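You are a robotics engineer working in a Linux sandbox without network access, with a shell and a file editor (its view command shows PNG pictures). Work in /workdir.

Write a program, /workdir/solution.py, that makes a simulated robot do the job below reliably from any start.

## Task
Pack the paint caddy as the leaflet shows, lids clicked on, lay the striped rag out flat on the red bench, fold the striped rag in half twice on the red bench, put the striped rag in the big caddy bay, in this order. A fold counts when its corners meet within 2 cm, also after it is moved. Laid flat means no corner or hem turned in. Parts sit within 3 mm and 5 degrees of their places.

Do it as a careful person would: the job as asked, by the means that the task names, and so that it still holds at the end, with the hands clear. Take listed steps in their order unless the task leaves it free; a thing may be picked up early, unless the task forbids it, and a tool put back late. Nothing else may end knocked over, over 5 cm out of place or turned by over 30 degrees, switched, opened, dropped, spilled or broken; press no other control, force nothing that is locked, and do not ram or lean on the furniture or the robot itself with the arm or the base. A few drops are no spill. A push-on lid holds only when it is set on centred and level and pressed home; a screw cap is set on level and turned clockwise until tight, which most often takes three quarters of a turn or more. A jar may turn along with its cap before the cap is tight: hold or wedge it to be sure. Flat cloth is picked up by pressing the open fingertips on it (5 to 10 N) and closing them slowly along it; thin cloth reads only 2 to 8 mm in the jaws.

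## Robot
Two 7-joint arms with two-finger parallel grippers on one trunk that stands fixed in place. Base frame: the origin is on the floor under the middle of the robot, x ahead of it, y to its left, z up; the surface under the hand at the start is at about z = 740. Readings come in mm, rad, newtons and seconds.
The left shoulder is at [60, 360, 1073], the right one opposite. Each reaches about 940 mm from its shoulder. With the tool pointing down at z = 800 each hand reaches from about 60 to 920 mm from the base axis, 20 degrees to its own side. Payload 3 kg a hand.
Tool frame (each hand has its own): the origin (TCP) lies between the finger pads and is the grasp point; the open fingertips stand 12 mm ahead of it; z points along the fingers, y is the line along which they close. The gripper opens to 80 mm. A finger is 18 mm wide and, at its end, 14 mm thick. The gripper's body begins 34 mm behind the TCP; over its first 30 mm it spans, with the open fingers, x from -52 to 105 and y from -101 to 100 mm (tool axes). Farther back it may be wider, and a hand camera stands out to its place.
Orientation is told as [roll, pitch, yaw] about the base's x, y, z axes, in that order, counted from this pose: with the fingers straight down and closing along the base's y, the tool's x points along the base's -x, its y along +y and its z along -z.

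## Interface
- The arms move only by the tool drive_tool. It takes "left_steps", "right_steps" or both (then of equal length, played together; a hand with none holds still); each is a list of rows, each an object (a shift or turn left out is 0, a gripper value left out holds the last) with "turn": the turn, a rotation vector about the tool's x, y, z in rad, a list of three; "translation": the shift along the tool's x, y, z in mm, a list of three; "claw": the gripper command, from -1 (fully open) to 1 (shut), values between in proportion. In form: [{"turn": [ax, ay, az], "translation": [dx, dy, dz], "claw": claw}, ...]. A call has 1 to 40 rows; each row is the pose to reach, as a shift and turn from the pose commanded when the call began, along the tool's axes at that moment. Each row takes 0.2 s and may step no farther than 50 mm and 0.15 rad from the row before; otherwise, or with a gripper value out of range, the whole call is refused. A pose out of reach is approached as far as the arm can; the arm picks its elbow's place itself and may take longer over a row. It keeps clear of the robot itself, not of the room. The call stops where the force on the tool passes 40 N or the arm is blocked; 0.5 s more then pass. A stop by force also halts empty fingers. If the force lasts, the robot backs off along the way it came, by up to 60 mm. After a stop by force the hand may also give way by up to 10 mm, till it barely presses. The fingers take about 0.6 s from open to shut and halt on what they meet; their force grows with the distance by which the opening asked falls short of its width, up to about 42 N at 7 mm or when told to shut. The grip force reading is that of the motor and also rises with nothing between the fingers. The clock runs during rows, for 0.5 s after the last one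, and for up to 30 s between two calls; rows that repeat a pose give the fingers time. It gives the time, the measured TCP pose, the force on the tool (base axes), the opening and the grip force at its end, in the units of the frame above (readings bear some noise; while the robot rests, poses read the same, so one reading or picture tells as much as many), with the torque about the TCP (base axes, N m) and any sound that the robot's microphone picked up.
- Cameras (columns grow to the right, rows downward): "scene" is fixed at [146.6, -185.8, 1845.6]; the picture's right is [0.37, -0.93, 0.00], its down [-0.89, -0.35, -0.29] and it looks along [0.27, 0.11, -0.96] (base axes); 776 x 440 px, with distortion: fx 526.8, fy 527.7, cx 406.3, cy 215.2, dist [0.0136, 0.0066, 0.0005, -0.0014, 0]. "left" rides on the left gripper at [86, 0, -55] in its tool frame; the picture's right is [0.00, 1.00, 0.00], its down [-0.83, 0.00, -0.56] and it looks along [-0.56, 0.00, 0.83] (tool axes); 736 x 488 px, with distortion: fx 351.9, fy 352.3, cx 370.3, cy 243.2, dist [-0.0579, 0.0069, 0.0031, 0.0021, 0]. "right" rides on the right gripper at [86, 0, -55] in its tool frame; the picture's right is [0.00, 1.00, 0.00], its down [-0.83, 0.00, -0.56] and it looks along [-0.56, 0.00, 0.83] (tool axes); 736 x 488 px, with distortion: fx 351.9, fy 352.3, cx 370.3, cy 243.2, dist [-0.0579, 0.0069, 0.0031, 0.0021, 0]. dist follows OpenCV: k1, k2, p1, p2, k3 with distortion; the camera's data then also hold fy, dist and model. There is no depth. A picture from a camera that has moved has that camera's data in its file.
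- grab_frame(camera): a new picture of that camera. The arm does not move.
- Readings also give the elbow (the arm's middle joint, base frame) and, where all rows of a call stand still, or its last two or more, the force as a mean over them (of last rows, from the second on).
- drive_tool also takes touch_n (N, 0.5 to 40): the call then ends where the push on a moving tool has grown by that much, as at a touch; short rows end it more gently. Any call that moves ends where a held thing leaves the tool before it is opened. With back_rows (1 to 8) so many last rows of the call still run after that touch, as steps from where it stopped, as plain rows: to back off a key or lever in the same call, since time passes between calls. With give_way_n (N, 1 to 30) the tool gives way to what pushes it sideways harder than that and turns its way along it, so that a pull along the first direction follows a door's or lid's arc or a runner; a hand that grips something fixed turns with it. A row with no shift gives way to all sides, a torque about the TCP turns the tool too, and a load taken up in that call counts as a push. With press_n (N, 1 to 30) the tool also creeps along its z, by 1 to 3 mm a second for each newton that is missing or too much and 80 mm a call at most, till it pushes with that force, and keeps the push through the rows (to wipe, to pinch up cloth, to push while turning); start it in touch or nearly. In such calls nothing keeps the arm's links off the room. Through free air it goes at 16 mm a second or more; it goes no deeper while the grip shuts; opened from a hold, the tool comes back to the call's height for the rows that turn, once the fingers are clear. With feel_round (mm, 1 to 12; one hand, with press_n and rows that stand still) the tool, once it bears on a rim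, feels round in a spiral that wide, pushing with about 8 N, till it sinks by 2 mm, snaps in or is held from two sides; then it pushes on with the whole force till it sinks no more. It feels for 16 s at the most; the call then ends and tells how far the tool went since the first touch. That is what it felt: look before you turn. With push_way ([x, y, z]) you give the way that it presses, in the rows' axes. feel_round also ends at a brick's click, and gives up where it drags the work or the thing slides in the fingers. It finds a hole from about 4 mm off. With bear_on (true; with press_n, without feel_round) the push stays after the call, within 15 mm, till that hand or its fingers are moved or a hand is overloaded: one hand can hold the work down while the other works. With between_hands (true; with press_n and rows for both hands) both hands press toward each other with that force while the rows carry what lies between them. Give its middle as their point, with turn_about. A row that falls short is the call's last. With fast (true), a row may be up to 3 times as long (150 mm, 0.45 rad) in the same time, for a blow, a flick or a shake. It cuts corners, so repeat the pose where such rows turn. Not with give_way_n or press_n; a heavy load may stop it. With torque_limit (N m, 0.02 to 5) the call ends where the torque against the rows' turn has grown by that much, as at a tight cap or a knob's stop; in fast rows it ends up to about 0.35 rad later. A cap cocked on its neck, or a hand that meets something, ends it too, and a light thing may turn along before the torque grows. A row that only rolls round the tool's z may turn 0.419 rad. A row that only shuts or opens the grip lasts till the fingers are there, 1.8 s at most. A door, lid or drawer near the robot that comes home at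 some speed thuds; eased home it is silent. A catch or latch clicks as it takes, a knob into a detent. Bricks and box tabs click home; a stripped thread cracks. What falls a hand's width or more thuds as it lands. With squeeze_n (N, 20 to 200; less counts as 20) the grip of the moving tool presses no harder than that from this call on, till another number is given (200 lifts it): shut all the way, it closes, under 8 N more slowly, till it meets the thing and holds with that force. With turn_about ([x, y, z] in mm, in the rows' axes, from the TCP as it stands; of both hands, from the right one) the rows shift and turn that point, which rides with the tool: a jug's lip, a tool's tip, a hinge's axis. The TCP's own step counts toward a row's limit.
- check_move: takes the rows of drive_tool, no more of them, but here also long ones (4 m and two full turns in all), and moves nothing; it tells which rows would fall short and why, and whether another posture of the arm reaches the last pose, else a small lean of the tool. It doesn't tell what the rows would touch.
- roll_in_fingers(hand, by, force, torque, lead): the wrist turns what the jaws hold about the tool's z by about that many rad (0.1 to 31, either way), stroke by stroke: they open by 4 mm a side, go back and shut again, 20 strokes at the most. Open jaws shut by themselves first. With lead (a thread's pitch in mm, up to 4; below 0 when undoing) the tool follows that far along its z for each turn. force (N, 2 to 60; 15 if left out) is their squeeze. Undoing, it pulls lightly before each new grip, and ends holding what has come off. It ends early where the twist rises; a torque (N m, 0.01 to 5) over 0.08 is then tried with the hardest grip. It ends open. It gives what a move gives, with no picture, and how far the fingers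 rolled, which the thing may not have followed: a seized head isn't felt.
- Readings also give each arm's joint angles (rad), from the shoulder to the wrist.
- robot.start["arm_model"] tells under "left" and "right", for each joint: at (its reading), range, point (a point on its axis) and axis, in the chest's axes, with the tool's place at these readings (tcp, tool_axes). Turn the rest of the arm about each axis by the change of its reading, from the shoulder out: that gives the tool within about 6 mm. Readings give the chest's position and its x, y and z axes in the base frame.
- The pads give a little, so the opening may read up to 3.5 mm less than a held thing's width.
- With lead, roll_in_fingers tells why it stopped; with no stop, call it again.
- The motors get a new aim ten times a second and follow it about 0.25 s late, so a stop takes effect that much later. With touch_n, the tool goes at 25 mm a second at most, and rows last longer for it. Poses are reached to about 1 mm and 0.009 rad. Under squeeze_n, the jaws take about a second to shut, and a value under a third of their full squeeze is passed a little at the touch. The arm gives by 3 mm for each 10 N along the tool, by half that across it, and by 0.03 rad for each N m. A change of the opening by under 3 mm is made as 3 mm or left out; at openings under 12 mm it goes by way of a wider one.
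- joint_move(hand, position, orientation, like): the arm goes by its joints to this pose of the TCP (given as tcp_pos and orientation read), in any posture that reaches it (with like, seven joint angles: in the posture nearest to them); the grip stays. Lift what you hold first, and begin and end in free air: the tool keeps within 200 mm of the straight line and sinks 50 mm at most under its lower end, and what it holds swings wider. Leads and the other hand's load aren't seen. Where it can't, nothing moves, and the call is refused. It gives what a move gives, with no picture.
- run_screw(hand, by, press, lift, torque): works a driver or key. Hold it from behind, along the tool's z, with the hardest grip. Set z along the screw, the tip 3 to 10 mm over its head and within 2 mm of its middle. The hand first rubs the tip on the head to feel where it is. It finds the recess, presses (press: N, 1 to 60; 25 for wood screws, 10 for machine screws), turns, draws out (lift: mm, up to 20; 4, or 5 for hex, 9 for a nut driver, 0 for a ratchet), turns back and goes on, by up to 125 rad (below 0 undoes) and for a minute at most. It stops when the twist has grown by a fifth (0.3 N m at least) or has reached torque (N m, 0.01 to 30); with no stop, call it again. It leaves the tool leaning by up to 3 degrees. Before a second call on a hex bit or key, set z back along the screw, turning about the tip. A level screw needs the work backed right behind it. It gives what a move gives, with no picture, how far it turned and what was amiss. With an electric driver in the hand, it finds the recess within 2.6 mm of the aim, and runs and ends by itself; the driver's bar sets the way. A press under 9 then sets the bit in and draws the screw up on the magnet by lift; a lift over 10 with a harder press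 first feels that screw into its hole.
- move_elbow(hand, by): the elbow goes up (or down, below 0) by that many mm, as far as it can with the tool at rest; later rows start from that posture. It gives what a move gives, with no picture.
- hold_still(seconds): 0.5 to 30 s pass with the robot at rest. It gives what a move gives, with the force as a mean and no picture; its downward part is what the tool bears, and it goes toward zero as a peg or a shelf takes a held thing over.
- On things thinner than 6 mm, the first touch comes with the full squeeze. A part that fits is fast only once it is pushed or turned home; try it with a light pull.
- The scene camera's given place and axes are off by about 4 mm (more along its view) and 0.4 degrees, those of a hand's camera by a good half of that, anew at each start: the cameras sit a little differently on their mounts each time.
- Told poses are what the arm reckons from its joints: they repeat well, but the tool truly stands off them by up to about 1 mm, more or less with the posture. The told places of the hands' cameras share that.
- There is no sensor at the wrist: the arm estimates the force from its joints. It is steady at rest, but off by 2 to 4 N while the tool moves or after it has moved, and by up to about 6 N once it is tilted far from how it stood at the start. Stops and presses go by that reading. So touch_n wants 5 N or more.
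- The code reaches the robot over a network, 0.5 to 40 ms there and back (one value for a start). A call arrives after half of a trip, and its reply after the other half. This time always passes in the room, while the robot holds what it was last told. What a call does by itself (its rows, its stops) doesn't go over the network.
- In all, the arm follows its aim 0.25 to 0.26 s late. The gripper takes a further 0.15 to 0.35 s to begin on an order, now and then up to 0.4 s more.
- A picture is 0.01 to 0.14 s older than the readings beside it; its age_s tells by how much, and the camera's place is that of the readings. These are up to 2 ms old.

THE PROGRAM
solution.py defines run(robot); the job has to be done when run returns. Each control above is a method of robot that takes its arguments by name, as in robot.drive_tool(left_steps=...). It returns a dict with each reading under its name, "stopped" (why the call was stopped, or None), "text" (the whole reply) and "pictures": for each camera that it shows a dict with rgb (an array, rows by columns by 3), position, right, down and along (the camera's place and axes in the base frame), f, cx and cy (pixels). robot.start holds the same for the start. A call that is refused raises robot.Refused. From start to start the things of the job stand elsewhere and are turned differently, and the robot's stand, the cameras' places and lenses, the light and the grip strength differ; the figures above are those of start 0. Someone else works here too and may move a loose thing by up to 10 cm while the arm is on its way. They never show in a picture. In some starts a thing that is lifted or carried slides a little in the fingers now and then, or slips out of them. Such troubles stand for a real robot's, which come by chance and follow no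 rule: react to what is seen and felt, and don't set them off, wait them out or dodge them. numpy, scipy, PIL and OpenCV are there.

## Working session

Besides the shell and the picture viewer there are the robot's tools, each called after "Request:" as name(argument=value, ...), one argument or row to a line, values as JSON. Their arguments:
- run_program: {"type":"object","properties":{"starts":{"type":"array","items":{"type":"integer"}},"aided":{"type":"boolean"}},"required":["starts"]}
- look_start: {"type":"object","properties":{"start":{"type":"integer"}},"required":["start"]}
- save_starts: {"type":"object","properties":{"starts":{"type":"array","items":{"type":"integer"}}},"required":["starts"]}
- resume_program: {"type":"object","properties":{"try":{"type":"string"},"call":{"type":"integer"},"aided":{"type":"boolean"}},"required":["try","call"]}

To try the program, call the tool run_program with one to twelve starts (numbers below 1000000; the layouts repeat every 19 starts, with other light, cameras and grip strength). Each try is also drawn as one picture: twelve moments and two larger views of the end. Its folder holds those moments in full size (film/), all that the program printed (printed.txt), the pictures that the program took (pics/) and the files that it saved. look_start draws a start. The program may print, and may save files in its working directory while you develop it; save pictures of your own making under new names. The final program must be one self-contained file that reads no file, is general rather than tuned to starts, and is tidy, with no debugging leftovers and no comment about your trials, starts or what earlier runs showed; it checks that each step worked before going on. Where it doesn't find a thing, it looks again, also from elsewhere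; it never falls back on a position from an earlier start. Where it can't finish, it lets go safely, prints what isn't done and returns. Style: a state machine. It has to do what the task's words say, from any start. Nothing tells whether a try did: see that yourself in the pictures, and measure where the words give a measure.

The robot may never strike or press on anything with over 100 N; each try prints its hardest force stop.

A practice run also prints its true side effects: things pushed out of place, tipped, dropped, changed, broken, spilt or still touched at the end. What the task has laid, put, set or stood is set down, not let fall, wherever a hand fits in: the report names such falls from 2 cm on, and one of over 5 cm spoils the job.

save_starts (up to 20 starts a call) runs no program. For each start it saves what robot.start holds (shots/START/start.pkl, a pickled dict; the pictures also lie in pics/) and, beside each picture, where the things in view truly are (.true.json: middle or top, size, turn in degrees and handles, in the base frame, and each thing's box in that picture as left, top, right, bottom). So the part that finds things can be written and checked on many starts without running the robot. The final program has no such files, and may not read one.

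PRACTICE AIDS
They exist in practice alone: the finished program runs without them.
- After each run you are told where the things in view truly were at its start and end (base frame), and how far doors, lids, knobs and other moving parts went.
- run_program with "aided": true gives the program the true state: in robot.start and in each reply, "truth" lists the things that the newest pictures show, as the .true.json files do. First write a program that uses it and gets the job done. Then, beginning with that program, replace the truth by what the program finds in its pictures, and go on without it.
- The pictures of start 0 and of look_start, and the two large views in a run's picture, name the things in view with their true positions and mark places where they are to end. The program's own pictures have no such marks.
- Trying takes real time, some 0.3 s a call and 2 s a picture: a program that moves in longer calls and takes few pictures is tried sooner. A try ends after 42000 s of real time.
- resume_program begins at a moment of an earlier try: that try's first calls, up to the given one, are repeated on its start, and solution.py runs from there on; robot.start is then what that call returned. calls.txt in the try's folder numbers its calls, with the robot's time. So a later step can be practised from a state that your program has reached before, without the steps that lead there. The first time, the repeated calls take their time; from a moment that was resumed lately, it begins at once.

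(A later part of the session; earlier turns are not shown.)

```bash
cd /workdir; cat parts/10_motion.py parts/30_cell.py
```

```text
import contextlib
import enum
import itertools
import math

import cv2
import numpy as np
from scipy import ndimage
from scipy.optimize import least_squares
from scipy.spatial.transform import Rotation

HANDS = ("left", "right")
OTHER = {"left": "right", "right": "left"}
SIDE = {"left": 1.0, "right": -1.0}
UP = np.array([0.0, 0.0, 1.0])
FINGERS_DOWN = np.diag([-1.0, 1.0, -1.0])
TIP = 12.0
JAW = 80.0
SHOULDER = {hand: np.array([60.0, 360.0 * SIDE[hand], 1073.0]) for hand in HANDS}
WRIST_NEAR, WRIST_FAR, LEAST_BEND = 235.0, 700.0, -0.5
HAND_HULL = np.array([(x, side * y, z) for x, y, z in (
    (0, 36, TIP), (0, 56, -15), (-52, 101, -34), (0, 101, -34), (40, 101, -34), (108, 30, -34), (-85, 30, -100),
    (85, 30, -100), (-85, 85, -100), (0, 85, -100), (85, 85, -100), (-85, 85, -150), (85, 85, -150), (-85, 85, -200),
    (85, 85, -200), (-85, 85, -250), (85, 85, -250)) for side in (-1, 1)])


class Setback(Exception):
    """A step did not work as it should."""


def attitude(yaw=0.0, pitch=0.0, roll=0.0):
    """Tool axes (as columns) for an orientation in the robot's convention."""
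    return Rotation.from_euler("xyz", [roll, pitch, yaw]).as_matrix() @ FINGERS_DOWN


def turned(vector):
    return Rotation.from_rotvec(vector).as_matrix()


def turn_between(a, b):
    """Rotation vector, in the axes of a, that takes the axes a to the axes b."""
    return Rotation.from_matrix(a.T @ b).as_rotvec()


def wrap(angle, period=2 * math.pi):
    return (angle + period / 2) % period - period / 2


def heading(angle):
    return np.array([math.cos(angle), math.sin(angle)])


def bearing(vector):
    return math.atan2(vector[1], vector[0])


def norm(vector):
    return float(np.linalg.norm(vector))


def unit(vector):
    return np.asarray(vector, float) / max(norm(vector), 1e-9)


def at(xy, z):
    return np.array([xy[0], xy[1], z], float)


def wrist_from_shoulder(hand, place, axes):
    """How far the wrist lies from the shoulder along the tool and across it, with the tool at this pose."""
    arm = np.asarray(place, float) - 207 * axes[:, 2] - SHOULDER[hand]
    along = arm @ axes[:, 2]
    return along, np.sqrt(np.maximum((arm * arm).sum(axis=-1) - along ** 2, 0)) - 88


def stretch(hand, place, axes=FINGERS_DOWN):
    return np.hypot(*wrist_from_shoulder(hand, place, axes))


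def wrist_bend(hand, place, axes):
    """About what the arm's sixth joint reads with the tool at this pose."""
    along, across = wrist_from_shoulder(hand, place, axes)
    span = np.maximum(np.hypot(along, across), 1)
    return np.arctan2(across, along) - np.arccos(np.minimum((47620 + span ** 2) / (785.6 * span), 1)) - 0.212


def angles(hand, place, axes):
    """Yaw, pitch and roll of a pose, the yaw wound as the wrist can take it, and the wrist's twist."""
    roll, pitch, yaw = Rotation.from_matrix(axes @ FINGERS_DOWN).as_euler("xyz")
    outward = bearing(place - 207 * axes[:, 2] - SHOULDER[hand])
    twist = wrap(SIDE[hand] * (yaw - outward) + 0.785)
    return np.array([outward + SIDE[hand] * (twist - 0.785), pitch, roll]), twist


def in_reach(hand, place, axes, spare=0.0):
    return (WRIST_NEAR <= stretch(hand, place, axes) <= WRIST_FAR - spare
            and abs(angles(hand, place, axes)[1]) < 2.7)


def clearance(place, axes, opening, points):
    """How far the hand at this pose stays from points that stand on the bench."""
    x, y, z = ((points - place) @ axes).T
    y, half = abs(y), opening / 2
    parts = [(-10, 10, half, half + 16, TIP), (-11, 11, half, half + 28, -15),
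             (-52, 40, -1e3, 101, -34), (40, 108, -1e3, 30, -34), (-85, 85, -1e3, 85, -100)]
    return min(np.max([x0 - x, x - x1, y0 - y, y - y1, 2 * (z - front)], axis=0).min()
               for x0, x1, y0, y1, front in parts)


def lowest_of_hand(place, axes, opening):
    corners = [(x, y * side, z) for side in (-1, 1) for x, y, z in (
        (-9, opening / 2 + 14, TIP), (9, opening / 2 + 14, TIP), (-52, 101, -34), (40, 101, -34), (105, 30, -34))]
    return float((place + np.array(corners) @ axes.T)[:, 2].min())


class Arms:
    """Moves the hands through poses given in the base frame."""

    def __init__(self, robot):
        self.robot = robot
        self.reading = robot.start
        self.aim = {hand: self.pose(hand) for hand in HANDS}
        self.heard = ""
        self.stuck = set()
        self.tolerance = 6.0

    def pose(self, hand):
        roll, pitch, yaw = self.reading[hand + "_orientation"]
        return np.array(self.reading[hand + "_tcp_pos"], float), attitude(yaw, pitch, roll)

    def place(self, hand):
        return self.pose(hand)[0]

    def width(self, hand):
        return float(self.reading[hand + "_gripper_width"])

    def force(self, hand):
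        return np.array(self.reading[hand + "_contact_force"], float)

    def is_cramped(self, hand):
        joints = self.reading[hand + "_joint angles"]
        return hand in self.stuck or abs(joints[2]) > 1.0 or abs(joints[4]) > 1.4 or joints[5] < 0.1

    def _steps(self, hand, poses):
        origin, axes = self.aim[hand]
        steps = []
        for place, facing, opening in poses:
            step = {"translation": (axes.T @ (place - origin)).tolist(), "turn": turn_between(axes, facing).tolist()}
            if opening is not None:
                step["claw"] = float(np.clip(1 - 2 * opening / JAW, -1, 1))
            steps.append(step)
        return steps

    def allows(self, hand, route):
        steps = self._steps(hand, [(place, axes, None) for place, axes in route])
        return "short" not in self.robot.check_move(**{hand + "_steps": steps})["text"]

    def play(self, rows, **options):
        """Play rows of (place, axes, opening or None) for each hand; true if a wanted touch ended them."""
        for first in range(0, len(next(iter(rows.values()))), 40):
            part = {hand: poses[first:first + 40] for hand, poses in rows.items()}
            steps = {hand + "_steps": self._steps(hand, poses) for hand, poses in part.items()}
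            self.reading = self.robot.drive_tool(**steps, **options)
            stopped, text = self.reading["stopped"], self.reading["text"]
            self.heard += "".join(line for line in text.splitlines() if line.startswith("heard"))
            missed = 0.0
            for hand, poses in part.items():
                (place, facing, _), (here, axes) = poses[-1], self.pose(hand)
                off = max(norm(here - place), 125 * norm(turn_between(axes, facing)))
                self.aim[hand] = (here, axes) if stopped or off > 5 or "press_n" in options else (place, facing)
                missed = max(missed, off)
            if stopped and "touch_n" in options and "the force on the tool" in stopped:
                return True
            if stopped:
                raise Setback(f"the move was stopped ({stopped})")
            if "out of reach" in text and missed > self.tolerance:
                self.stuck |= {hand for hand in part if f"{hand} hand out of reach" in text}
                raise Setback("a hand fell short of its aim")
        return False

    def unwind(self, hand, place, axes):
        """Go to a pose in free air by the joints, ending with the elbow up."""
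        (yaw, pitch, roll), twist = angles(hand, place, axes)
        like = [-SIDE[hand] * bearing(place - SHOULDER[hand]), -0.1, 0.0, 2.2, 0.0, 1.0 + pitch, twist - 0.785]
        self.reading = self.robot.joint_move(hand=hand, position=place.tolist(), like=[float(q) for q in like],
                                             orientation=[float(roll), float(pitch), float(wrap(yaw))])
        self.aim[hand] = self.pose(hand)
        self.stuck.discard(hand)

    def route(self, hand, place, axes, height):
        """Poses that lead up to a height, across, round the shoulder if need be, and down to a pose."""
        start, facing = self.aim[hand]
        first, last = at(start, max(start[2], height)), at(place, max(place[2], height))
        before, after = angles(hand, first, facing)[0], angles(hand, last, axes)[0]
        route = [(first, facing)]
        for share in np.arange(1, 6) / 6:
            via, turn = first + share * (last - first), attitude(*(before + share * (after - before)))
            while stretch(hand, via, turn) < WRIST_NEAR + 10:
                via = via + 5 * unit(at(via - SHOULDER[hand], 0))
            route.append((via, turn))
        return route + [(last, axes), (np.asarray(place, float), axes)]

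    def travel(self, routes, speed=240.0, spin=0.7, opening=None, **options):
        """Take hands along routes of (place, axes) together, easing in and out."""
        legs = {}
        for hand, route in routes.items():
            poses = [self.aim[hand]] + [(np.asarray(p, float), a) for p, a in route]
            times = [max(norm(b[0] - a[0]) / speed, norm(turn_between(a[1], b[1])) / spin, 1e-6)
                     for a, b in zip(poses, poses[1:])]
            legs[hand] = poses, np.concatenate([[0.0], np.cumsum(times)])
        needed = max(times[-1] for _, times in legs.values()) / 0.2
        count = 1
        while True:
            index = np.arange(count)
            pace = np.minimum(1.0, (np.minimum(index, index[::-1]) + 1) * 0.4)
            if pace.sum() >= needed:
                break
            count += 1
        rows = {}
        for hand, (poses, times) in legs.items():
            rows[hand] = []
            gap = opening.get(hand) if isinstance(opening, dict) else opening
            for t in np.cumsum(pace) / pace.sum() * times[-1]:
                k = int(np.clip(np.searchsorted(times, t) - 1, 0, len(poses) - 2))
                share = (t - times[k]) / (times[k + 1] - times[k])
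                (p, a), (q, b) = poses[k], poses[k + 1]
                rows[hand].append((p + share * (q - p), a @ turned(share * turn_between(a, b)), gap))
        return self.play(rows, **options)

    def move(self, hand, place, axes=None, **options):
        return self.travel({hand: [(place, self.aim[hand][1] if axes is None else axes)]}, **options)

    def jaws(self, hands, openings, **options):
        """Step the fingers through these openings with the hands at rest."""
        return self.play({hand: [(*self.aim[hand], gap) for gap in openings] for hand in hands}, **options)


# ---------------------------------------------------------------- the workplace

class State(enum.Enum):
    SURVEY = enum.auto()
    CHOOSE = enum.auto()
    SEARCH = enum.auto()
    NUDGE = enum.auto()
    PICK = enum.auto()
    SET_DOWN = enum.auto()
    SEAT_POT = enum.auto()
    FIT_LID = enum.auto()
    LAY_BRUSH = enum.auto()
    TRIM_BRUSH = enum.auto()
    CHECK_CADDY = enum.auto()
    READ_RAG = enum.auto()
    HANG_RAG = enum.auto()
    SPAN_RAG = enum.auto()
    SPREAD_RAG = enum.auto()
    SMOOTH_RAG = enum.auto()
    FOLD_ONCE = enum.auto()
    FOLD_TWICE = enum.auto()
    UNCURL_RAG = enum.auto()
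    TURN_RAG = enum.auto()
    STOW_RAG = enum.auto()
    CENTRE_RAG = enum.auto()
    CHECK_BAY = enum.auto()
    RECOVER = enum.auto()
    GIVE_UP = enum.auto()
    DONE = enum.auto()


BENCH_HALF = np.array([350.0, 625.0])
BARE = (BENCH, RED)
NOT_BARE = votes(set(range(HIDDEN)) - set(BARE))
BENCH_PATTERN = [(border(*(BENCH_HALF + gap), 30), votes(BARE) if gap < 0 else NOT_BARE, 1.0) for gap in (-14, -4, 4, 14)]
# The leaflet's frame: the origin is the middle of its lower edge, and it leans back along x.
PAPER = votes((WHITE, WOOD))
LEAFLET_PATTERN = [(patch(4, 16, -204, 204, 2, 24), PAPER, 3.0), (patch(60, 180, -200, 200, 3, 10), PAPER, 2.0),
                   (patch(-14, -5, -204, 204, 2, 24), votes(BARE), 3.0),
                   (patch(4, 60, -218, 218, 5, 2), votes(BARE), 1.5)]
LEAFLET_SLOPE, LEAFLET_TOP = 1.9, BENCH_Z + 265
LEAFLET_POINTS = np.array([(x, y, min(BENCH_Z + 10 + LEAFLET_SLOPE * x, LEAFLET_TOP))
                           for x, y in patch(0, 195, -210, 210, 14, 22)])
CADDY_POINTS = np.array([at(xy, CADDY_TOP) for xy in np.vstack(
    [border(139, 164, 36), patch(-139, 139, -112, -26, 28, 7)])])
OVERVIEWS = [{"left": ((572, 150, 1180), (0, 0.75, 0)), "right": ((586, -380, 1184), (0, 0.8, 0))},
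             {"left": ((570, 360, 1180), (0, 0.4, 0)), "right": ((510, -220, 1180), (0, 0.4, 0))},
             {"left": ((668, 450, 1126), (-0.3, 0.55, 0)), "right": ((460, -80, 1150), (0.3, 0.6, 0))}]
PARKING = {"left": (np.array([400.0, 680.0, 1000.0]), attitude(0.5)),
           "right": (np.array([560.0, -400.0, 1070.0]), attitude(0.0, 0.35, 0.45))}


class Workplace:
    """The robot, and what it has found out about the bench and the things on it."""

    def __init__(self, robot):
        self.robot = robot
        self.arms = Arms(robot)
        self.mounts, self.gains, self.doubts = {}, {}, 0
        self.bench = self.caddy = self.leaflet = None
        self.things = {}
        self.packed = set()
        self.busy = []
        self.grid = Grid((620, 0), 760, 4.0)
        self.bare = np.zeros(self.grid.xy.shape[:2], bool)
        self.clutter = np.zeros((0, 3))

    def look(self, hand):
        picture = self.robot.grab_frame(camera=hand)["pictures"][hand]
        if hand not in self.gains:
            self.gains[hand] = white_balance(picture["rgb"])
        return View(picture, self.arms.width(hand), self.mounts.get(hand, np.zeros(6)), self.gains[hand])

    def look_at(self, hand, target, distance, axes):
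        """Point the hand's camera at a place from this distance and take a picture."""
        place = target - axes @ (CAMERA_PLACE + distance * CAMERA_AXES[2])
        outward = unit(at(place - SHOULDER[hand], 0))
        for _ in range(60):
            span = stretch(hand, place, axes)
            if WRIST_NEAR + 15 < span < WRIST_FAR - 10 and clearance(place, axes, JAW, self.obstacles()) > 25:
                break
            place = place + (8 * outward if span <= WRIST_NEAR + 15 else 3 * UP - 8 * outward)
        self.go(hand, place, axes, opening=JAW)
        return self.look(hand)

    def overview(self, number):
        """A picture from each hand, high above the bench; each number gives other points of view."""
        rounds, index = divmod(number, len(OVERVIEWS))
        aside = 25.0 * min(rounds, 1) * heading(math.pi + 1.2 * math.sin(2.4 * rounds))
        self.arms.travel({hand: self.way(hand, place + at(aside, 0), attitude(*turn))
                          for hand, (place, turn) in OVERVIEWS[index].items()}, opening=JAW)
        return [self.look(hand) for hand in HANDS]

    def goal(self, name):
        """A pot, a lid or the brush where the leaflet shows it."""
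        kind, paint = name
        spot, z = {"pot": (HOLES.get(paint), CADDY_FLOOR + 31), "lid": (HOLES.get(paint), CADDY_FLOOR + 60),
                   "brush": (SLOT_MIDDLE, SLOT_FLOOR + BRUSH_THICK / 2)}[kind]
        return Thing(kind, paint, at(placed(self.caddy, spot), z), turned(UP * self.caddy[2]))

    def ground(self, xy):
        """Height of what a thing at this place stands on."""
        local = within(self.caddy, xy[:2])
        if (abs(local) > CADDY_HALF).any():
            return BENCH_Z
        return CADDY_FLOOR if (abs(local - BAY_MIDDLE) < BAY_HALF).all() else CADDY_TOP

    def on_bench(self, points, margin):
        return (abs(within(self.bench, points)[..., :2]) < BENCH_HALF - margin).all(axis=-1)

    def beside_caddy(self, points):
        """Distance of points from the caddy's sides."""
        return np.linalg.norm(np.maximum(abs(within(self.caddy, points)[..., :2]) - CADDY_HALF, 0), axis=-1)

    def beside_leaflet(self, points):
        local = within(self.leaflet, points)[..., :2] - (100, 0)
        return np.linalg.norm(np.maximum(abs(local) - (100, 210), 0), axis=-1)

    def room(self, points):
        """Distance of points from the bench's edges, the caddy and the leaflet."""
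        inside = (BENCH_HALF - abs(within(self.bench, points)[..., :2])).min(axis=-1)
        return np.min([inside, self.beside_caddy(points), self.beside_leaflet(points)], axis=0)

    def above_furniture(self, points):
        """How well points in space keep clear of the caddy and the leaflet."""
        height = points[..., 2]
        before = (height - BENCH_Z - 10) / LEAFLET_SLOPE - within(self.leaflet, points)[..., 0]
        leaflet = np.max([self.beside_leaflet(points), before, height - LEAFLET_TOP], axis=0) - 11
        return np.minimum(leaflet, np.maximum(self.beside_caddy(points), 2 * (height - CADDY_TOP)))

    def obstacles(self, without=None):
        parts = [self.clutter, np.array([[0.0, 0.0, 0.0]])]
        parts += [thing.outline() for name, thing in self.things.items() if name != without]
        parts += [self.goal(name).outline() for name in self.packed if name != without]
        parts += [placed(pose, points) for pose, points in ((self.caddy, CADDY_POINTS), (self.leaflet, LEAFLET_POINTS))
                  if pose is not None]
        return np.vstack(parts)

    def lifted(self, place, axes, opening):
        """The lowest place above this one at which the hand is clear of everything."""
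        points = self.obstacles()
        while clearance(place, axes, opening, points) < 6:
            place = place + 2 * UP
        return place

    def way(self, hand, place, axes, load=None):
        """The lowest route on which the hand and its load pass over everything."""
        points = self.obstacles(load.name if load else None)
        start = self.arms.aim[hand][0]
        floor = BENCH_Z + 60 if norm((place - start)[:2]) > 15 else BENCH_Z
        for height in np.arange(max(min(start[2], place[2]), floor), BENCH_Z + 330, 10).tolist() + [BENCH_Z + 330]:
            route = self.arms.route(hand, place, axes, height)
            poses = [(p + share * (q - p), a @ turned(share * turn_between(a, b)))
                     for (p, a), (q, b) in zip(route, route[1:-1]) for share in (0.0, 0.25, 0.5, 0.75, 1.0)]
            if all(self._passes(*pose, points, load) for pose in poses):
                break
        return route

    @staticmethod
    def _passes(place, axes, points, load):
        points = points[(abs(points - place)[:, :2] < 230).all(axis=1) & (points[:, 2] > place[2] - 130)]
        if load is not None:
            shape = load.carried(place, axes).outline()
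            low, high = shape.min(axis=0) - (20, 20, 16), shape.max(axis=0) + (20, 20, 1e3)
            if low[2] < BENCH_Z + 10 or ((points > low) & (points < high)).all(axis=1).any():
                return False
        return not len(points) or min(clearance(place, axes, gap, points) for gap in (0, JAW)) > 24

    def go(self, hand, place, axes, load=None, opening=None):
        """Take a hand to a pose while the other one, unless it holds the rag, gets out of its way."""
        routes = {hand: self.way(hand, place, axes, load)}
        other = OTHER[hand]
        aside, facing = PARKING[other]
        aside = aside + (0, SIDE[other] * max(420 - SIDE[other] * (aside - place)[1], 0), 0)
        if other not in self.busy and norm(self.arms.aim[other][0] - aside) > 20:
            routes[other] = self.way(other, aside, facing)
        self.arms.travel(routes, opening={hand: opening})

    def find_furniture(self, views):
        """Find the bench, the caddy and the leaflet, and blank out the last two; true if all are known."""
        if self.bench is None:
            bench, score = match_pattern(views, BENCH_PATTERN, BENCH_Z, (650, 0), 300,
                                         np.radians(np.arange(-16, 16.1, 1)), 4.0)
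            if score < 0.2:
                return False
            self.bench = bench
        caddy, score = max((find_pattern([view], CADDY_PATTERN, CADDY_TOP, self.bench, 520) for view in views[1::2]),
                           key=lambda found: found[1])
        if score < 0.45:
            return False
        self.caddy = caddy
        for view in views:
            self.hide_caddy(view)
        if self.leaflet is None:
            leaflet, score = match_pattern(views, LEAFLET_PATTERN, BENCH_Z, self.bench, 520,
                                           self.bench[2] + np.radians(np.arange(-40, 40.1, 2)), 4.0)
            if score < 0.3 or not self.on_bench(placed(leaflet, (100, 0)), 60):
                return False
            self.leaflet = leaflet
        for view in views:
            self.hide_leaflet(view)
        return True

    def hide_caddy(self, view):
        view.hide(placed(self.caddy, [at(xy, z) for xy in border(*CADDY_HALF, 6) for z in (BENCH_Z, CADDY_TOP)]))

    def hide_leaflet(self, view):
        view.hide(placed(self.leaflet, np.vstack([LEAFLET_POINTS, np.minimum(LEAFLET_POINTS, BENCH_Z)])))

    def find_caddy_from_above(self):
        """Look down into the big bay and note where the caddy is; gives the picture."""
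        for distance in (330, 430):
            view = self.look_at("right", at(placed(self.caddy, BAY_MIDDLE + (50, 0)), CADDY_FLOOR), distance,
                                attitude(self.caddy[2], 0.5))
            pose, score = find_pattern([view], CADDY_PATTERN, CADDY_TOP, self.caddy, 130)
            if score > 0.3:
                self.caddy = fit_edges(view, pose, CADDY_EDGES)[0]
                return view
        raise Setback("the caddy is not to be seen")

    def calibrate_camera(self, hand):
        """Find how the hand's camera sits on its mount by looking at the caddy from several sides."""
        target = at(placed(self.caddy, (-20, -50 if hand == "right" else 20)), CADDY_TOP)
        outward = bearing(target - SHOULDER[hand])
        stands = {"right": ((0.8, 0.35, 330), (0.0, 0.0, 240), (-0.8, 0.35, 300)),
                  "left": ((0.6, 0.0, 400), (0.0, -0.2, 330), (-0.6, 0.0, 400))}[hand]
        views = [self.look_at(hand, target, distance + 25 * self.doubts, attitude(outward + yaw, pitch))
                 for yaw, pitch, distance in stands]
        mount, caddy, agreement = max((calibrate(views, self.caddy, depth) for depth in range(-12, 13, 6)),
                                      key=lambda fit: fit[2])
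        if agreement < (0.76 if hand == "right" else 0.58) - 0.08 * self.doubts or norm(mount[:3]) > 22:
            self.doubts += 1
            raise Setback(f"the {hand} camera's pictures of the caddy disagree")
        self.mounts[hand] = mount
        if hand == "right":
            self.caddy = caddy

    def confirm_caddy(self, view, load=None):
        """Refine the caddy's pose in a close picture; false if it is not where it was."""
        blockers = [self.goal(name) for name in self.packed] + ([load] if load else [])
        pose, support, agreement = fit_edges(view, self.caddy, CADDY_EDGES, [b for b in blockers if b.kind in SIZES])
        needed = (0, 21) if load and load.kind == "brush" else (8, 30)
        if (support < needed).any() or agreement < 0.55 or norm((pose - self.caddy)[:2]) > 6:
            return False
        if support[0] > 15:
            self.caddy = pose
        return True

    def map_bench(self, views):
        """Note where the bench is bare, and take whatever else lies on it for a heap of cloth."""
        cells = self.grid.level(BENCH_Z)
        seen = np.array([view.classes_at(cells) for view in views])
        usable = self.on_bench(cells, 8) & (self.beside_caddy(cells) > 6) & (self.beside_leaflet(cells) > 6)
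        self.bare = np.isin(seen, BARE).any(axis=0)
        for thing in self.things.values():
            index = np.round((thing.outline()[:, 1::-1] - self.grid.origin[::-1]) / self.grid.cell).astype(np.int32)
            under = cv2.fillConvexPoly(np.zeros(self.bare.shape, np.uint8), cv2.convexHull(index), 1)
            self.bare |= ndimage.binary_dilation(under, iterations=2)
        heap = ndimage.binary_opening(usable & ~self.bare & (seen != HIDDEN).any(axis=0), iterations=4)
        blobs, count = ndimage.label(heap)
        pale = ndimage.sum_labels((seen == WHITE).any(axis=0), blobs, np.arange(count + 1)) * self.grid.cell ** 2
        heap &= pale[blobs] > 4000
        depth = ndimage.distance_transform_edt(heap) * self.grid.cell
        self.clutter = np.dstack([self.grid.xy, BENCH_Z + np.minimum(8 + 1.6 * depth, 65)])[::2, ::2][heap[::2, ::2]]
        self.bare = usable & ~heap & (seen != HIDDEN).any(axis=0)

    def retreat(self):
        """Lift the free hands clear, and bring an arm that is stuck or cramped back to an easy posture."""
        arms = self.arms
        for hand in sorted(set(HANDS) - set(self.busy), key=lambda h: -arms.place(h)[2]):
            for outward in (0, 40):
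                place = arms.aim[hand][0]
                apart = at(place - arms.aim[OTHER[hand]][0], 0)
                clear = at(place + unit(apart) * np.clip(290 - norm(apart), 0, 50), max(place[2], BENCH_Z + 170))
                with contextlib.suppress(Setback):
                    if norm(clear - place) > 1:
                        arms.move(hand, clear + outward * unit(at(place - SHOULDER[hand], 0)))
                    break
        for hand in HANDS:
            if hand not in self.busy and arms.is_cramped(hand) and arms.place(hand)[2] > BENCH_Z + 75:
                arms.unwind(hand, *PARKING[hand])
```

```bash
cd /workdir; cat parts/40_pack.py
```

```text
# ---------------------------------------------------------------- packing the caddy

PARTS = [(kind, paint) for kind in SIZES for paint in PAINTS] + [("brush", None)]
GRIP_POINT = {"pot": np.array([0, 0, 16.0]), "lid": np.array([0, 0, 6.5]), "brush": np.array([-22, 0, 7.5])}
GRIP_WIDTH = {"pot": 52.0, "lid": 58.0, "brush": 16.0}
OPEN_WIDTH = {"pot": JAW, "lid": JAW, "brush": 44.0}
LEANS = (0.0, 0.1, -0.1, 0.2, -0.2, 0.3, -0.3, 0.4, -0.4, 0.5)
SPIRAL = [(0, 0), (0, 0), (1.8, 0), (-1.8, 0), (0, 1.8), (0, -1.8), (3.5, 0), (-3.5, 0)]


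def title(name):
    return " ".join(word for word in name[::-1] if word)


def tool_for(load, middle, yaw, axis=UP):
    """The tool's pose that brings a held thing's middle to a place, and its axis to a direction."""
    axes = attitude(yaw)
    now = axes @ load.axes[:, 2]
    axes = turned(unit(np.cross(now, axis)) * math.acos(np.clip(now @ axis, -1, 1))) @ axes
    return middle - axes @ load.middle, axes


def on_its_side(kind, paint, middle, yaw):
    return Thing(kind, paint, middle, turned(UP * yaw) @ turned([0, math.pi / 2, 0]))


class Packer:
    """The states that put pots, lids and brush into the caddy, in the leaflet's order."""

    def __init__(self, site):
        self.site, self.arms = site, site.arms
        self.name = self.hand = self.load = None
        self.surveys = itertools.count()
        self.doubtful = set()
        self.tried = []

    # -- finding things

    def spot(self, views, name, middle, reach):
        """A thing that stands as it should, near this place in some pictures."""
        kind, paint = name
        if kind == "brush":
            z = self.site.ground(middle) if reach < 200 else BENCH_Z
            pose, score = find_pattern(views, BRUSH_PATTERN, z + 14, middle, reach)
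            return Thing(kind, paint, at(pose, z + 8), turned(UP * pose[2])) if score > 0.45 else None
        best, top, z = None, 0.5 if kind == "pot" else 0.62, BENCH_Z + 0.7 * SIZES[kind][1]
        for view, xy in [(view, xy) for view in views for xy in paint_spots(view, paint, z, middle, reach)]:
            if not self.site.on_bench(xy, -10) or best and norm(best.middle[:2] - xy) < 25:
                continue
            fits, ground = {}, self.site.ground(xy)
            for shape, (_, height) in SIZES.items():
                guess = view.onto(view.project(at(xy, z)), ground + 0.7 * height)[0]
                guess = Thing(shape, paint, at(guess, ground + height / 2))
                whole = [v for v in views if v is view or (v.classes_at(guess.outline()) != HIDDEN).mean() > 0.9]
                likeness = Likeness(whole, guess, 66, 2.0)
                thing, score = likeness.fit(guess, shifts(8, *LEVEL), 4)
                fits[shape] = score / len(whole), likeness.quality(thing), thing
            score, quality, thing = fits[kind]
            if score >= max(fit[0] for fit in fits.values()) and quality > top:
                best, top = thing, quality
        return best

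    def hide_packed(self, view):
        for name in self.site.packed:
            view.hide(self.site.goal(name).outline())
        for x, _ in HOLES.values():
            view.hide(placed(self.site.caddy, [at(xy, CADDY_TOP) for xy in patch(x - 25, x + 25, -48, -26, 2, 2)]))
        return view

    def overviews(self, count):
        return [view for _ in range(count) for view in self.site.overview(next(self.surveys))]

    def survey(self):
        site = self.site
        views = self.overviews(2)
        if not site.find_furniture(views):
            raise Setback("the bench, the caddy or the leaflet is not to be seen")
        wanted = [name for name in PARTS if name not in site.packed]
        site.things = {name: thing for name in wanted if (thing := self.spot(views, name, site.bench, 700))}
        self.doubtful |= set(wanted) - set(site.things)
        site.map_bench(views)
        for hand in HANDS[::-1]:
            if hand not in site.mounts:
                site.calibrate_camera(hand)
        return State.CHOOSE

    def choose(self):
        site = self.site
        left = [name for name in PARTS if name not in site.packed]
        if not left:
            return State.CHECK_CADDY
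        step = [name for name in left if name[0] == left[0][0]]

        def order(name):
            if name in self.doubtful:
                return -1.0
            if 0.0 not in self.leans_at_goal(name):
                return 0.0
            return norm(site.things[name].middle - SHOULDER["right"])

        self.name = min(step, key=order)
        return State.SEARCH if self.name in self.doubtful else State.PICK

    def likely_spots(self, views):
        """A few places, well apart, where the thing may lie; first those on which the pictures agree best."""
        site, (kind, paint), z = self.site, self.name, BENCH_Z + 22

        def paint_shown(xy):
            seen = np.array([view.classes_at(Grid(xy, 32, 2.0).level(z)) for view in views])
            return (seen == PAINTS[paint]).sum() / ((seen != HIDDEN).sum() + seen[0].size)

        if kind == "brush":
            poses = [find_pattern([view], BRUSH_PATTERN, z + 6, site.bench, 700) for view in views]
            seeds = [(score, pose[:2]) for pose, score in poses]
        else:
            seeds = [(paint_shown(xy), xy) for view in views for xy in paint_spots(view, paint, z, site.bench, 700)]
        spots = []
        for _, xy in sorted(seeds, key=lambda seed: -seed[0]):
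            if site.on_bench(xy, -5) and all(norm(xy - spot) > 45 for spot in spots):
                spots.append(xy)
        return spots[:3]

    def search(self):
        """Find a thing that was dropped or lost from sight, however it lies."""
        site, kind = self.site, self.name[0]
        others = [thing for name, thing in site.things.items() if name != self.name and name not in self.doubtful]

        def blanked(view):
            for other in others:
                view.hide(other.outline())
            return self.hide_packed(view)

        for xy in self.likely_spots([blanked(view) for view in self.overviews(3)]):
            hand = min(HANDS, key=lambda h: abs(stretch(h, at(xy, BENCH_Z)) - 380))
            outward = bearing(xy - SHOULDER[hand][:2])
            views = [blanked(site.look_at(hand, at(xy, BENCH_Z + 28), 290, attitude(outward, pitch, roll)))
                     for pitch, roll in ((0.75, 0.5), (0.75, -0.5), (0.05, 0.0))]
            thing = self.brush_as_it_lies(views, xy) if kind == "brush" else self.round_as_it_lies(views, xy)
            if thing:
                site.things[self.name] = thing
                self.doubtful.discard(self.name)
                goal = site.goal(self.name)
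                if kind == "brush" and self.in_slot(thing):
                    return State.TRIM_BRUSH
                if kind == "pot" and norm(thing.middle - goal.middle) < 4 and thing.tilt < 0.1:
                    return self.packed()
                return State.NUDGE if norm(self.off_the_wall(thing)) > 10 and len(self.tried) < 6 else State.PICK
        raise Setback(f"the {title(self.name)} is not to be seen")

    def round_as_it_lies(self, views, xy):
        kind, paint = self.name
        (radius, height), ground = SIZES[kind], self.site.ground(xy)
        standing = Thing(kind, paint, at(xy, ground + height / 2))
        guesses = [standing] + [on_its_side(kind, paint, at(xy, ground + radius), k * math.pi / 4) for k in range(8)]
        if kind == "pot":
            guesses.append(standing.moved(np.zeros(3), [math.pi, 0, 0]))
        likeness = Likeness(views, standing, 85, 2.5)
        thing, _ = max((likeness.fit(guess, shifts(12, *np.eye(3)) + turns(0.3, *np.eye(3)), 3) for guess in guesses),
                       key=lambda fit: fit[1])
        likeness = Likeness(views, thing, 56, 1.2)
        thing, _ = likeness.fit(thing, shifts(3, *np.eye(3)) + turns(0.08, *np.eye(3)), 3)
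        if likeness.quality(thing) < 0.55:
            return None
        axis = thing.axes[:, 2] * (-1 if kind == "lid" and thing.axes[2, 2] < 0 else 1)
        tilt = math.acos(np.clip(axis[2], -1, 1))
        resting = round(tilt / (math.pi / 2)) * math.pi / 2
        tilt = resting if abs(tilt - resting) < 0.15 else tilt
        return Thing(kind, paint, thing.middle, turned(UP * bearing(axis)) @ turned([0, tilt, 0]))

    @staticmethod
    def brush_as_it_lies(views, xy):
        def score(change):
            trial = thing.moved(change[:3], change[3:])
            return sum(weight * table[view.classes_at(trial.middle + np.column_stack(
                [points, np.full(len(points), 6.0)]) @ trial.axes.T)].mean()
                       for view in views for points, table, weight in BRUSH_PATTERN)

        (pose, _), z = max(((find_pattern(views, BRUSH_PATTERN, z + 6, xy, 60), z)
                            for z in BENCH_Z + np.arange(8, 90, 12)), key=lambda found: found[0][1])
        thing = Thing("brush", None, at(pose, z), turned(UP * pose[2]))
        change, top = climb(score, np.zeros(6), shifts(6, *np.eye(3)) + turns(0.12, UP, thing.axes[:, 1]), 4)
        whole = len(views) * sum(weight for _, _, weight in BRUSH_PATTERN)
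        return thing.moved(change[:3], change[3:]) if top > 0.45 * whole else None

    def in_slot(self, brush):
        goal = self.site.goal(brush.name)
        off = (brush.middle - goal.middle) @ goal.axes
        return abs(off[1]) < 9 and abs(off[2]) < 6 and brush.axes[:, 0] @ goal.axes[:, 0] > 0.985

    def off_the_wall(self, thing):
        """The shift that makes room for the fingers round a thing that has fallen into the big bay."""
        caddy = self.site.caddy
        if self.site.ground(thing.middle) != CADDY_FLOOR or thing.kind == "pot" and thing.tilt < 0.7:
            return np.zeros(3)
        local, free = within(caddy, thing.middle[:2]) - BAY_MIDDLE, BAY_HALF - (70, 82)
        return at(placed(caddy, BAY_MIDDLE + np.clip(local, -free, free)) - thing.middle[:2], 0)

    def nudge(self):
        """Slide a thing under the fingertips away from the walls of the big bay."""
        site, arms, thing = self.site, self.arms, self.site.things[self.name]
        axes = attitude(site.caddy[2], 0.0, -0.2)
        place = at(thing.middle, thing.outline()[:, 2].max()) - TIP * axes[:, 2]
        self.tried.append(("right", place, axes))
        self.doubtful.add(self.name)
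        site.go("right", site.lifted(place + 10 * UP, axes, 0), axes, opening=0)
        if not arms.move("right", at(place, CADDY_FLOOR + 16), touch_n=5):
            raise Setback(f"the {title(self.name)} is not under the fingers")
        arms.move("right", arms.aim["right"][0] + self.off_the_wall(thing), speed=30, press_n=5)
        arms.move("right", arms.aim["right"][0] + 60 * UP)
        return State.SEARCH

    # -- planning grips

    def leans_at_goal(self, name):
        """The leans of the right hand with which it can put a thing in its place."""
        goal = self.site.goal(name)
        place = goal.middle + goal.axes @ GRIP_POINT[name[0]]
        leans = [lean for lean in LEANS if all(
            in_reach("right", place + UP * rise, attitude(self.site.caddy[2], lean)) for rise in (0, 40, 90))]
        return [lean for lean in leans if abs(lean - leans[0]) < 0.11]

    def best_grip(self, hand, thing, leans, spare=0.0):
        """The clearest pose in which a hand can take a thing, leaning by one of these angles."""
        points = self.site.obstacles(thing.name)
        points = np.vstack([points[np.linalg.norm((points - thing.middle)[:, :2], axis=1) < 260], np.zeros(3)])
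        opening, best, top = OPEN_WIDTH[thing.kind], None, -np.inf
        spins = (0.0,) if thing.kind == "brush" else np.arange(32) * math.pi / 16
        for lean in leans:
            for spin in spins:
                axes = thing.axes @ attitude(spin, lean)
                place = thing.middle + thing.axes @ (GRIP_POINT[thing.kind] * (abs(lean) < 1))
                rise = self.site.ground(thing.middle) + 2 - lowest_of_hand(place, axes, opening)
                if thing.middle[2] > self.site.ground(thing.middle) and rise > 0:
                    place = place + UP * rise
                if axes[2, 2] > -0.45 or rise > 9 and thing.middle[2] > self.site.ground(thing.middle):
                    continue
                if not (in_reach(hand, place, axes, spare) and in_reach(hand, place + 90 * UP, axes)):
                    continue
                room = clearance(place, axes, opening, points)
                merit = min(room, 12) - 30 * abs(lean) - 3 * abs(angles(hand, place, axes)[0][0])
                merit -= 8 * sum(h == hand and norm(p - place) < 25 and norm(turn_between(a, axes)) < 0.4
                                 for h, p, a in self.tried)
                if merit > top and (room > 0 or thing.tilt < 0.7 or abs(lean) > 1):
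                    best, top = (place, axes), merit
        return best

    def plan(self, thing):
        """Which hand takes a thing and how, and whether it can go straight to its place from there."""
        failures = sum(hand == "right" and norm(place - thing.middle) < 45 for hand, place, _ in self.tried)
        nearer = sorted(HANDS, key=lambda hand: stretch(hand, thing.middle))
        if thing.tilt < 0.7 and thing.middle[1] < 260 and (failures < 2 or nearer[0] == "right"):
            grip = self.best_grip("right", thing, self.leans_at_goal(thing.name), 15)
            if grip:
                return "right", grip, True
        reverse = Thing(thing.kind, thing.paint, thing.middle - 44 * thing.axes[:, 0], thing.axes @ turned(UP * math.pi))
        ways = [(thing, LEANS), (thing, (-0.55, -0.65)), (thing, (-1.57, -1.3, -1.1, -2.1, -2.5, -2.6))]
        for shape, leans in [(thing, LEANS), (reverse, LEANS)] if thing.kind == "brush" else ways:
            for hand in nearer:
                grip = self.best_grip(hand, shape, leans)
                if grip and (grip[1][2, 2] < -0.9 or self.arms.allows(hand, self.site.way(hand, *grip))):
                    return hand, grip, False
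        raise Setback(f"the {title(thing.name)} is out of reach")

    # -- taking and carrying

    def pick(self):
        site, arms, name = self.site, self.arms, self.name
        kind = name[0]
        for _ in range(5):
            thing = site.things[name]
            hand, (place, axes), direct = self.plan(thing)
            rise = thing.outline()[:, 2].max() + 16 + TIP - place[2] + (45 if kind == "brush" else 0)
            self.tried.append((hand, place, axes))
            site.go(hand, site.lifted(place + UP * rise, axes, OPEN_WIDTH[kind]), axes, opening=OPEN_WIDTH[kind])
            seen = self.see_again(hand, thing)
            if seen is None:
                self.tried.pop()
                self.look_around(hand, thing)
                continue
            site.things[name] = seen
            turn = seen.axes @ thing.axes.T
            place, axes = seen.middle + turn @ (place - thing.middle), turn @ axes
            arms.move(hand, site.lifted(at(place, seen.outline()[:, 2].max() + 4 + TIP), axes, OPEN_WIDTH[kind]), axes)
< truncated lines 286-321 >
...-10, 12), thing.axes[:, 0]) + 5 * UP
            ferrule = view.classes_at(thing.middle + np.outer([29, 32, 35], thing.axes[:, 0]) + 7 * UP)
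            return (view.classes_at(handle) == RED).mean() > 0.4 or (ferrule == WHITE).any() or fit_edges(
                view, np.array([*thing.middle[:2], bearing(thing.axes[:, 0])]),
                BRUSH_EDGES + [0, 0, thing.middle[2], 0, 0])[1][1] > 10
        seen, agreement = thing.snapped(view, shifts(1, *LEVEL))
        return agreement > 0.3 and norm(seen.middle - thing.middle) < 4.5

    def look_around(self, hand, thing):
        """Rise and look for a thing that is no longer where it was."""
        outward = bearing(thing.middle - SHOULDER[hand])
        view = self.site.look_at(hand, thing.middle + at(40 * heading(outward), 0), 370, attitude(outward, 0.2))
        seen = self.spot([self.hide_packed(view)], thing.name, thing.middle, 150)
        if seen is None:
            raise Setback(f"the {title(thing.name)} is no longer where it was")
        self.site.things[thing.name] = seen

    def holding(self):
        return self.load is not None and -5 < self.arms.width(self.hand) - GRIP_WIDTH[self.load.kind] < 5

    def check_grip(self):
        if not self.holding():
            raise Setback(f"the {title(self.name)} is not in the fingers")

    def see_load(self, view):
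        """Note from a picture how a pot or lid sits in the fingers; it may have slid."""
        self.check_grip()
        place, axes = self.arms.pose(self.hand)
        thing = self.load.carried(place, axes)
        if thing.kind == "brush":
            return thing
        freedoms = shifts(1, *axes.T) + turns(0.02, axes[:, 1])
        seen, agreement = thing.snapped(view, freedoms)
        if agreement < 0.7 or norm(seen.middle - thing.middle) > 6:
            steps = shifts(4, axes[:, 0], axes[:, 2], view.axes[2]) + turns(0.1, axes[:, 1])
            likeness = Likeness([view], thing, 72, 1.5)
            guesses = [likeness.fit(thing.moved(slide * axes[:, 2], np.zeros(3)), steps, 3)[0] for slide in (0, 10, 20)]
            guesses += [thing.moved(*np.split(sign * 1.5 * step, 2)) for step in steps for sign in (-1, 1)]
            seen, agreement = max([(seen, agreement)] + [guess.snapped(view, freedoms) for guess in guesses],
                                  key=lambda fit: fit[1] + likeness.quality(fit[0]))
        level, level_agreement = thing.snapped(view, shifts(1, *LEVEL))
        if level_agreement > agreement - 0.08:
            seen, agreement = level, level_agreement
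        if agreement > 0.45:
            self.load = seen.held(place, axes)
        return self.load.carried(place, axes)

    def release(self, rise):
        place = self.arms.aim[self.hand][0]
        self.arms.jaws([self.hand], [min(self.arms.width(self.hand) + (8 if self.name[0] == "brush" else 20), JAW)])
        self.load = None
        self.arms.move(self.hand, place + UP * rise)

    def resting_poses(self):
        """Free places on the bench, the best first, where the held thing can be put for its next grip."""
        site, hand, load = self.site, self.hand, self.load
        grid, kind = site.grid, load.kind
        free = site.bare.copy()
        if hand == "left":
            seen = site.look("right").classes_at(grid.level(BENCH_Z))
            in_sight = ndimage.distance_transform_edt(ndimage.binary_closing(np.isin(seen, BARE))) * grid.cell
        else:
            in_sight = np.zeros(free.shape)
        for thing in site.things.values():
            free[tuple(np.round((thing.outline()[:, :2] - grid.origin) / grid.cell).astype(int).T)] = False
        room = ndimage.distance_transform_edt(free & (site.beside_caddy(grid.xy) > 6)) * grid.cell
        spans = {h: stretch(h, grid.level(BENCH_Z + 20)) for h in HANDS}
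        merit = np.minimum(room, 140 if kind == "brush" else 77) + 0.4 * np.minimum(in_sight, 40) - 0.05 * abs(spans["right"] - 450)
        for _, place, _ in self.tried:
            merit -= 30 * (np.linalg.norm(grid.xy - place[:2], axis=2) < 50)
        merit[(room < 42) | (spans[hand] > WRIST_FAR + 30) | (site.beside_leaflet(grid.xy) < 110)] = -np.inf
        upright = load.axes[2, 2] < -0.7
        while merit.max() > -np.inf:
            xy = grid.xy[np.unravel_index(merit.argmax(), merit.shape)]
            merit[np.linalg.norm(grid.xy - xy, axis=2) < 25] = -np.inf
            for yaw in (0.0, -0.6, 0.6, -1.2, 1.2, -1.8, 1.8, -2.4, 2.4, 3.1):
                if upright:
                    height = BRUSH_THICK if kind == "brush" else SIZES[kind][1]
                    place, axes = tool_for(load, at(xy, BENCH_Z + height / 2), yaw)
                else:
                    axis = unit(at(attitude(yaw) @ load.axes[:, 2], 0))
                    place, axes = tool_for(load, at(xy, BENCH_Z + SIZES[kind][0]), yaw, axis)
                thing = load.carried(place, axes)
                if not (in_reach(hand, place, axes, 10) and in_reach(hand, place + 90 * UP, axes)
                        and grid.read(room, thing.outline()).min() > 10
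                        and clearance(place, axes, OPEN_WIDTH[kind], site.obstacles()) > 6):
                    continue
                if upright:
                    if xy[1] < 250 and self.best_grip("right", thing, self.leans_at_goal(thing.name), 25):
                        yield place, axes
                    if kind != "brush":
                        break
                elif any(stretch(h, thing.middle) < 520 and thing.axes[:2, 2] @ unit(xy - SHOULDER[h][:2]) > 0.85
                         and self.best_grip(h, thing, (-0.55,), 25) for h in HANDS):
                    yield place, axes

    def set_down(self):
        """Put the held thing on the bench, where it can be gripped as its place in the caddy needs."""
        site, arms, hand = self.site, self.arms, self.hand
        for place, axes in self.resting_poses():
            self.tried.append((hand, place, axes))
            aim = self.load.carried(place, axes)
            site.go(hand, place + 34 * UP, axes, self.load)
            self.see_load(site.look(hand))
            place, axes = tool_for(self.load, aim.middle, bearing(axes[:, 1]) - math.pi / 2, aim.axes[:, 2])
            above = arms.aim[hand][0]
            touched = arms.travel({hand: [(above, axes), (at(above, place[2] - 12), axes)]}, speed=15, touch_n=6)
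            if touched and arms.place(hand)[2] < place[2] + 5 * len(self.tried) ** 2:
                self.tried.pop()
                site.things[self.name] = aim
                self.release(aim.outline()[:, 2].max() + 15 + TIP - arms.place(hand)[2])
                return State.PICK
            raise Setback(f"the {title(self.name)} did not come to rest on the bench")
        raise Setback(f"there is no room to set the {title(self.name)} down")

    # -- putting things in their places

    def bring_over(self, rise, offset=(0, 0)):
        """Hold the thing this high over its place, as a close picture shows both; gives the pose that seats it."""
        site, arms = self.site, self.arms

        def seat():
            goal = site.goal(self.name)
            skew = bearing(FINGERS_DOWN @ self.load.axes[:, 0]) if self.name[0] == "brush" else 0.0
            return tool_for(self.load, goal.middle + goal.axes @ at(offset, 0), site.caddy[2] - skew)

        unmoved = False
        for _ in range(4):
            place, axes = seat()
            if norm((place - arms.aim["right"][0])[:2]) > 8:
                site.go("right", place + UP * rise, axes, self.load)
            else:
                arms.travel({"right": [(at(arms.aim["right"][0], place[2] + rise), axes), (place + UP * rise, axes)]})
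            view = site.look("right")
            if site.confirm_caddy(view, self.see_load(view)) or unmoved:
                return seat()
            unmoved = self.find_caddy_again() < 2.5
        raise Setback("the caddy is not where it had been seen")

    def find_caddy_again(self):
        """Rise over the big bay to see the whole caddy; tells how far it has moved."""
        site, before = self.site, self.site.caddy
        place = at(placed(before, (-20, 70)), BENCH_Z + 330)
        place[0] = np.clip(place[0] + 40, 450, 640)
        self.arms.travel({"right": self.arms.route("right", place, self.arms.aim["right"][1], BENCH_Z + 170)})
        view = site.look("right")
        if self.load:
            view.hide(self.load.carried(*self.arms.pose("right")).outline())
        for name in site.packed:
            view.hide(site.goal(name).outline())
        pose, score = find_pattern([view], CADDY_PATTERN, CADDY_TOP, before, 160)
        if score < 0.3:
            raise Setback("the caddy is not to be seen")
        pose = fit_edges(view, pose, CADDY_EDGES)[0]
        moved = norm((pose - before) * (1, 1, 150))
        if moved > 2.5:
            site.caddy = pose
        return moved

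    def lower(self, place, axes, start, touch):
        """Line up over a pose and go down till something is felt; tells how far above the pose that was."""
        arms = self.arms
        for height in (start + 2, start):
            here, aim = arms.place("right"), arms.aim["right"][0]
            if height > start or norm((place - here)[:2]) > 0.7:
                arms.move("right", at(aim + place - here, place[2] + height), axes)
        arms.move("right", at(arms.aim["right"][0], place[2] - 8), touch_n=touch)
        self.check_grip()
        return arms.place("right")[2] - place[2]

    def seat_pot(self):
        for attempt, offset in enumerate(SPIRAL):
            if attempt == 2:
                self.find_caddy_again()
            place, axes = self.bring_over(44, offset)
            if self.lower(place, axes, 35, 8) < 6:
                self.release(60)
                if not self.is_in_place(self.site.look("right"), self.name):
                    self.doubtful.add(self.name)
                    raise Setback(f"the {title(self.name)} does not show in its hole")
                return self.packed()
        raise Setback(f"the {title(self.name)} does not go into its hole")

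    def fit_lid(self):
        arms = self.arms
        arms.heard = ""
        for attempt, offset in enumerate(SPIRAL):
            if attempt == 2:
                self.find_caddy_again()
            place, axes = self.bring_over(24, offset)
            above = self.lower(place, axes, 16, 6)
            if above < -6:
                raise Setback(f"there is no pot under the {title(self.name)}")
            for force in (16, 30) if above < 6.5 else ():
                if not self.clicked():
                    arms.jaws(["right"], [None] * 3, press_n=force)
            if self.clicked():
                state = self.packed()
                self.release(40)
                return state
        raise Setback(f"the {title(self.name)} does not click on")

    def clicked(self):
        return "snap" in self.arms.heard or "click" in self.arms.heard

    def lay_brush(self):
        """The fingers are wider than the slot, so they let go with their tips at its rim."""
        place, axes = self.bring_over(38)
        rim = CADDY_TOP + 0.5 - lowest_of_hand(place, axes, GRIP_WIDTH["brush"])
        self.lower(place + UP * (rim + 8), axes, 2, 6)
        self.release(50)
        return State.TRIM_BRUSH

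    def trim_brush(self):
        """Measure how the brush lies in its slot, and slide it to its place under a fingertip."""
        site, arms = self.site, self.arms
        site.things.pop(self.name, None)
        self.doubtful.add(self.name)
        for _ in range(6):
            goal = site.goal(self.name)
            view = site.look_at("right", goal.middle + goal.axes @ (25, 15, 0), 270, attitude(site.caddy[2], 0.5))
            if not site.confirm_caddy(view):
                self.find_caddy_again()
                continue
            pose, score = match_pattern([view], BRUSH_PATTERN, goal.middle[2] + 6, goal.middle, 36,
                                        site.caddy[2] + np.radians(np.arange(-8, 8.1, 0.5)), 1.0)
            pose, _, agreement = fit_edges(view, pose, BRUSH_EDGES + [0, 0, goal.middle[2], 0, 0])
            off, skew = within(site.caddy, pose[:2]) - SLOT_MIDDLE, wrap(pose[2] - site.caddy[2])
            if score < 0.6 or agreement < 0.4 or abs(off[1]) > 9:
                raise Setback("the brush does not lie in its slot")
            if norm(off) < 1.9 and abs(skew) < math.radians(2.5):
                return self.packed()
            lengthwise = abs(off[0]) > max(abs(off[1]), 40 * abs(skew))
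            spot = 42.0 if lengthwise or abs(off[1] + 42 * skew) > 0.6 * abs(off[1] - 68 * skew) else -68.0
            shift = goal.axes @ ((-off[0], 0, 0) if lengthwise else (0, -off[1] - spot * skew, 0))
            axes = attitude(site.caddy[2], self.leans_at_goal(("lid", "green" if spot < 0 else "yellow"))[0])
            place = at(placed(pose, (spot, 0)), CADDY_TOP) - TIP * axes[:, 2]
            site.go("right", place + 14 * UP, axes, opening=0)
            arms.move("right", place - 8 * UP, touch_n=5)
            arms.move("right", arms.aim["right"][0] + shift + 0.4 * unit(shift), speed=10, press_n=5)
            arms.move("right", arms.aim["right"][0] + 50 * UP)
        raise Setback("the brush does not come to its place")

    def is_in_place(self, view, name):
        goal = self.site.goal(name)
        seen, agreement = goal.snapped(view, shifts(1, *LEVEL), CADDY_TOP + 2)
        return agreement > 0.35 and norm(seen.middle - goal.middle) < 3.5

    def packed(self):
        self.site.packed.add(self.name)
        self.site.things.pop(self.name, None)
        self.doubtful.discard(self.name)
        self.tried.clear()
        return State.CHOOSE

    def check_caddy(self):
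        site = self.site
        view = site.look_at("right", at(placed(site.caddy, (30, -60)), CADDY_TOP), 340, attitude(site.caddy[2], 0.45))
        if not site.confirm_caddy(view):
            raise Setback("the caddy has moved")
        amiss = {("lid", paint) for paint in PAINTS if not self.is_in_place(view, ("lid", paint))}
        if amiss:
            raise Setback("not seen in place: " + ", ".join(map(title, amiss)))
        return State.READ_RAG

    def recover(self):
        """After a setback: put down what is still held, else rise clear and look at everything anew."""
        if self.holding():
            self.arms.move(self.hand, self.arms.aim[self.hand][0] + 25 * UP)
            return State.SET_DOWN
        if self.load is not None:
            self.doubtful.add(self.name)
            self.load = None
        self.site.retreat()
        return State.SURVEY

    def let_go(self):
        """Lower what is still held till it rests on something, and open the fingers."""
        if self.holding():
            self.arms.move(self.hand, at(self.arms.aim[self.hand][0], BENCH_Z), touch_n=6)
            self.release(70)
```

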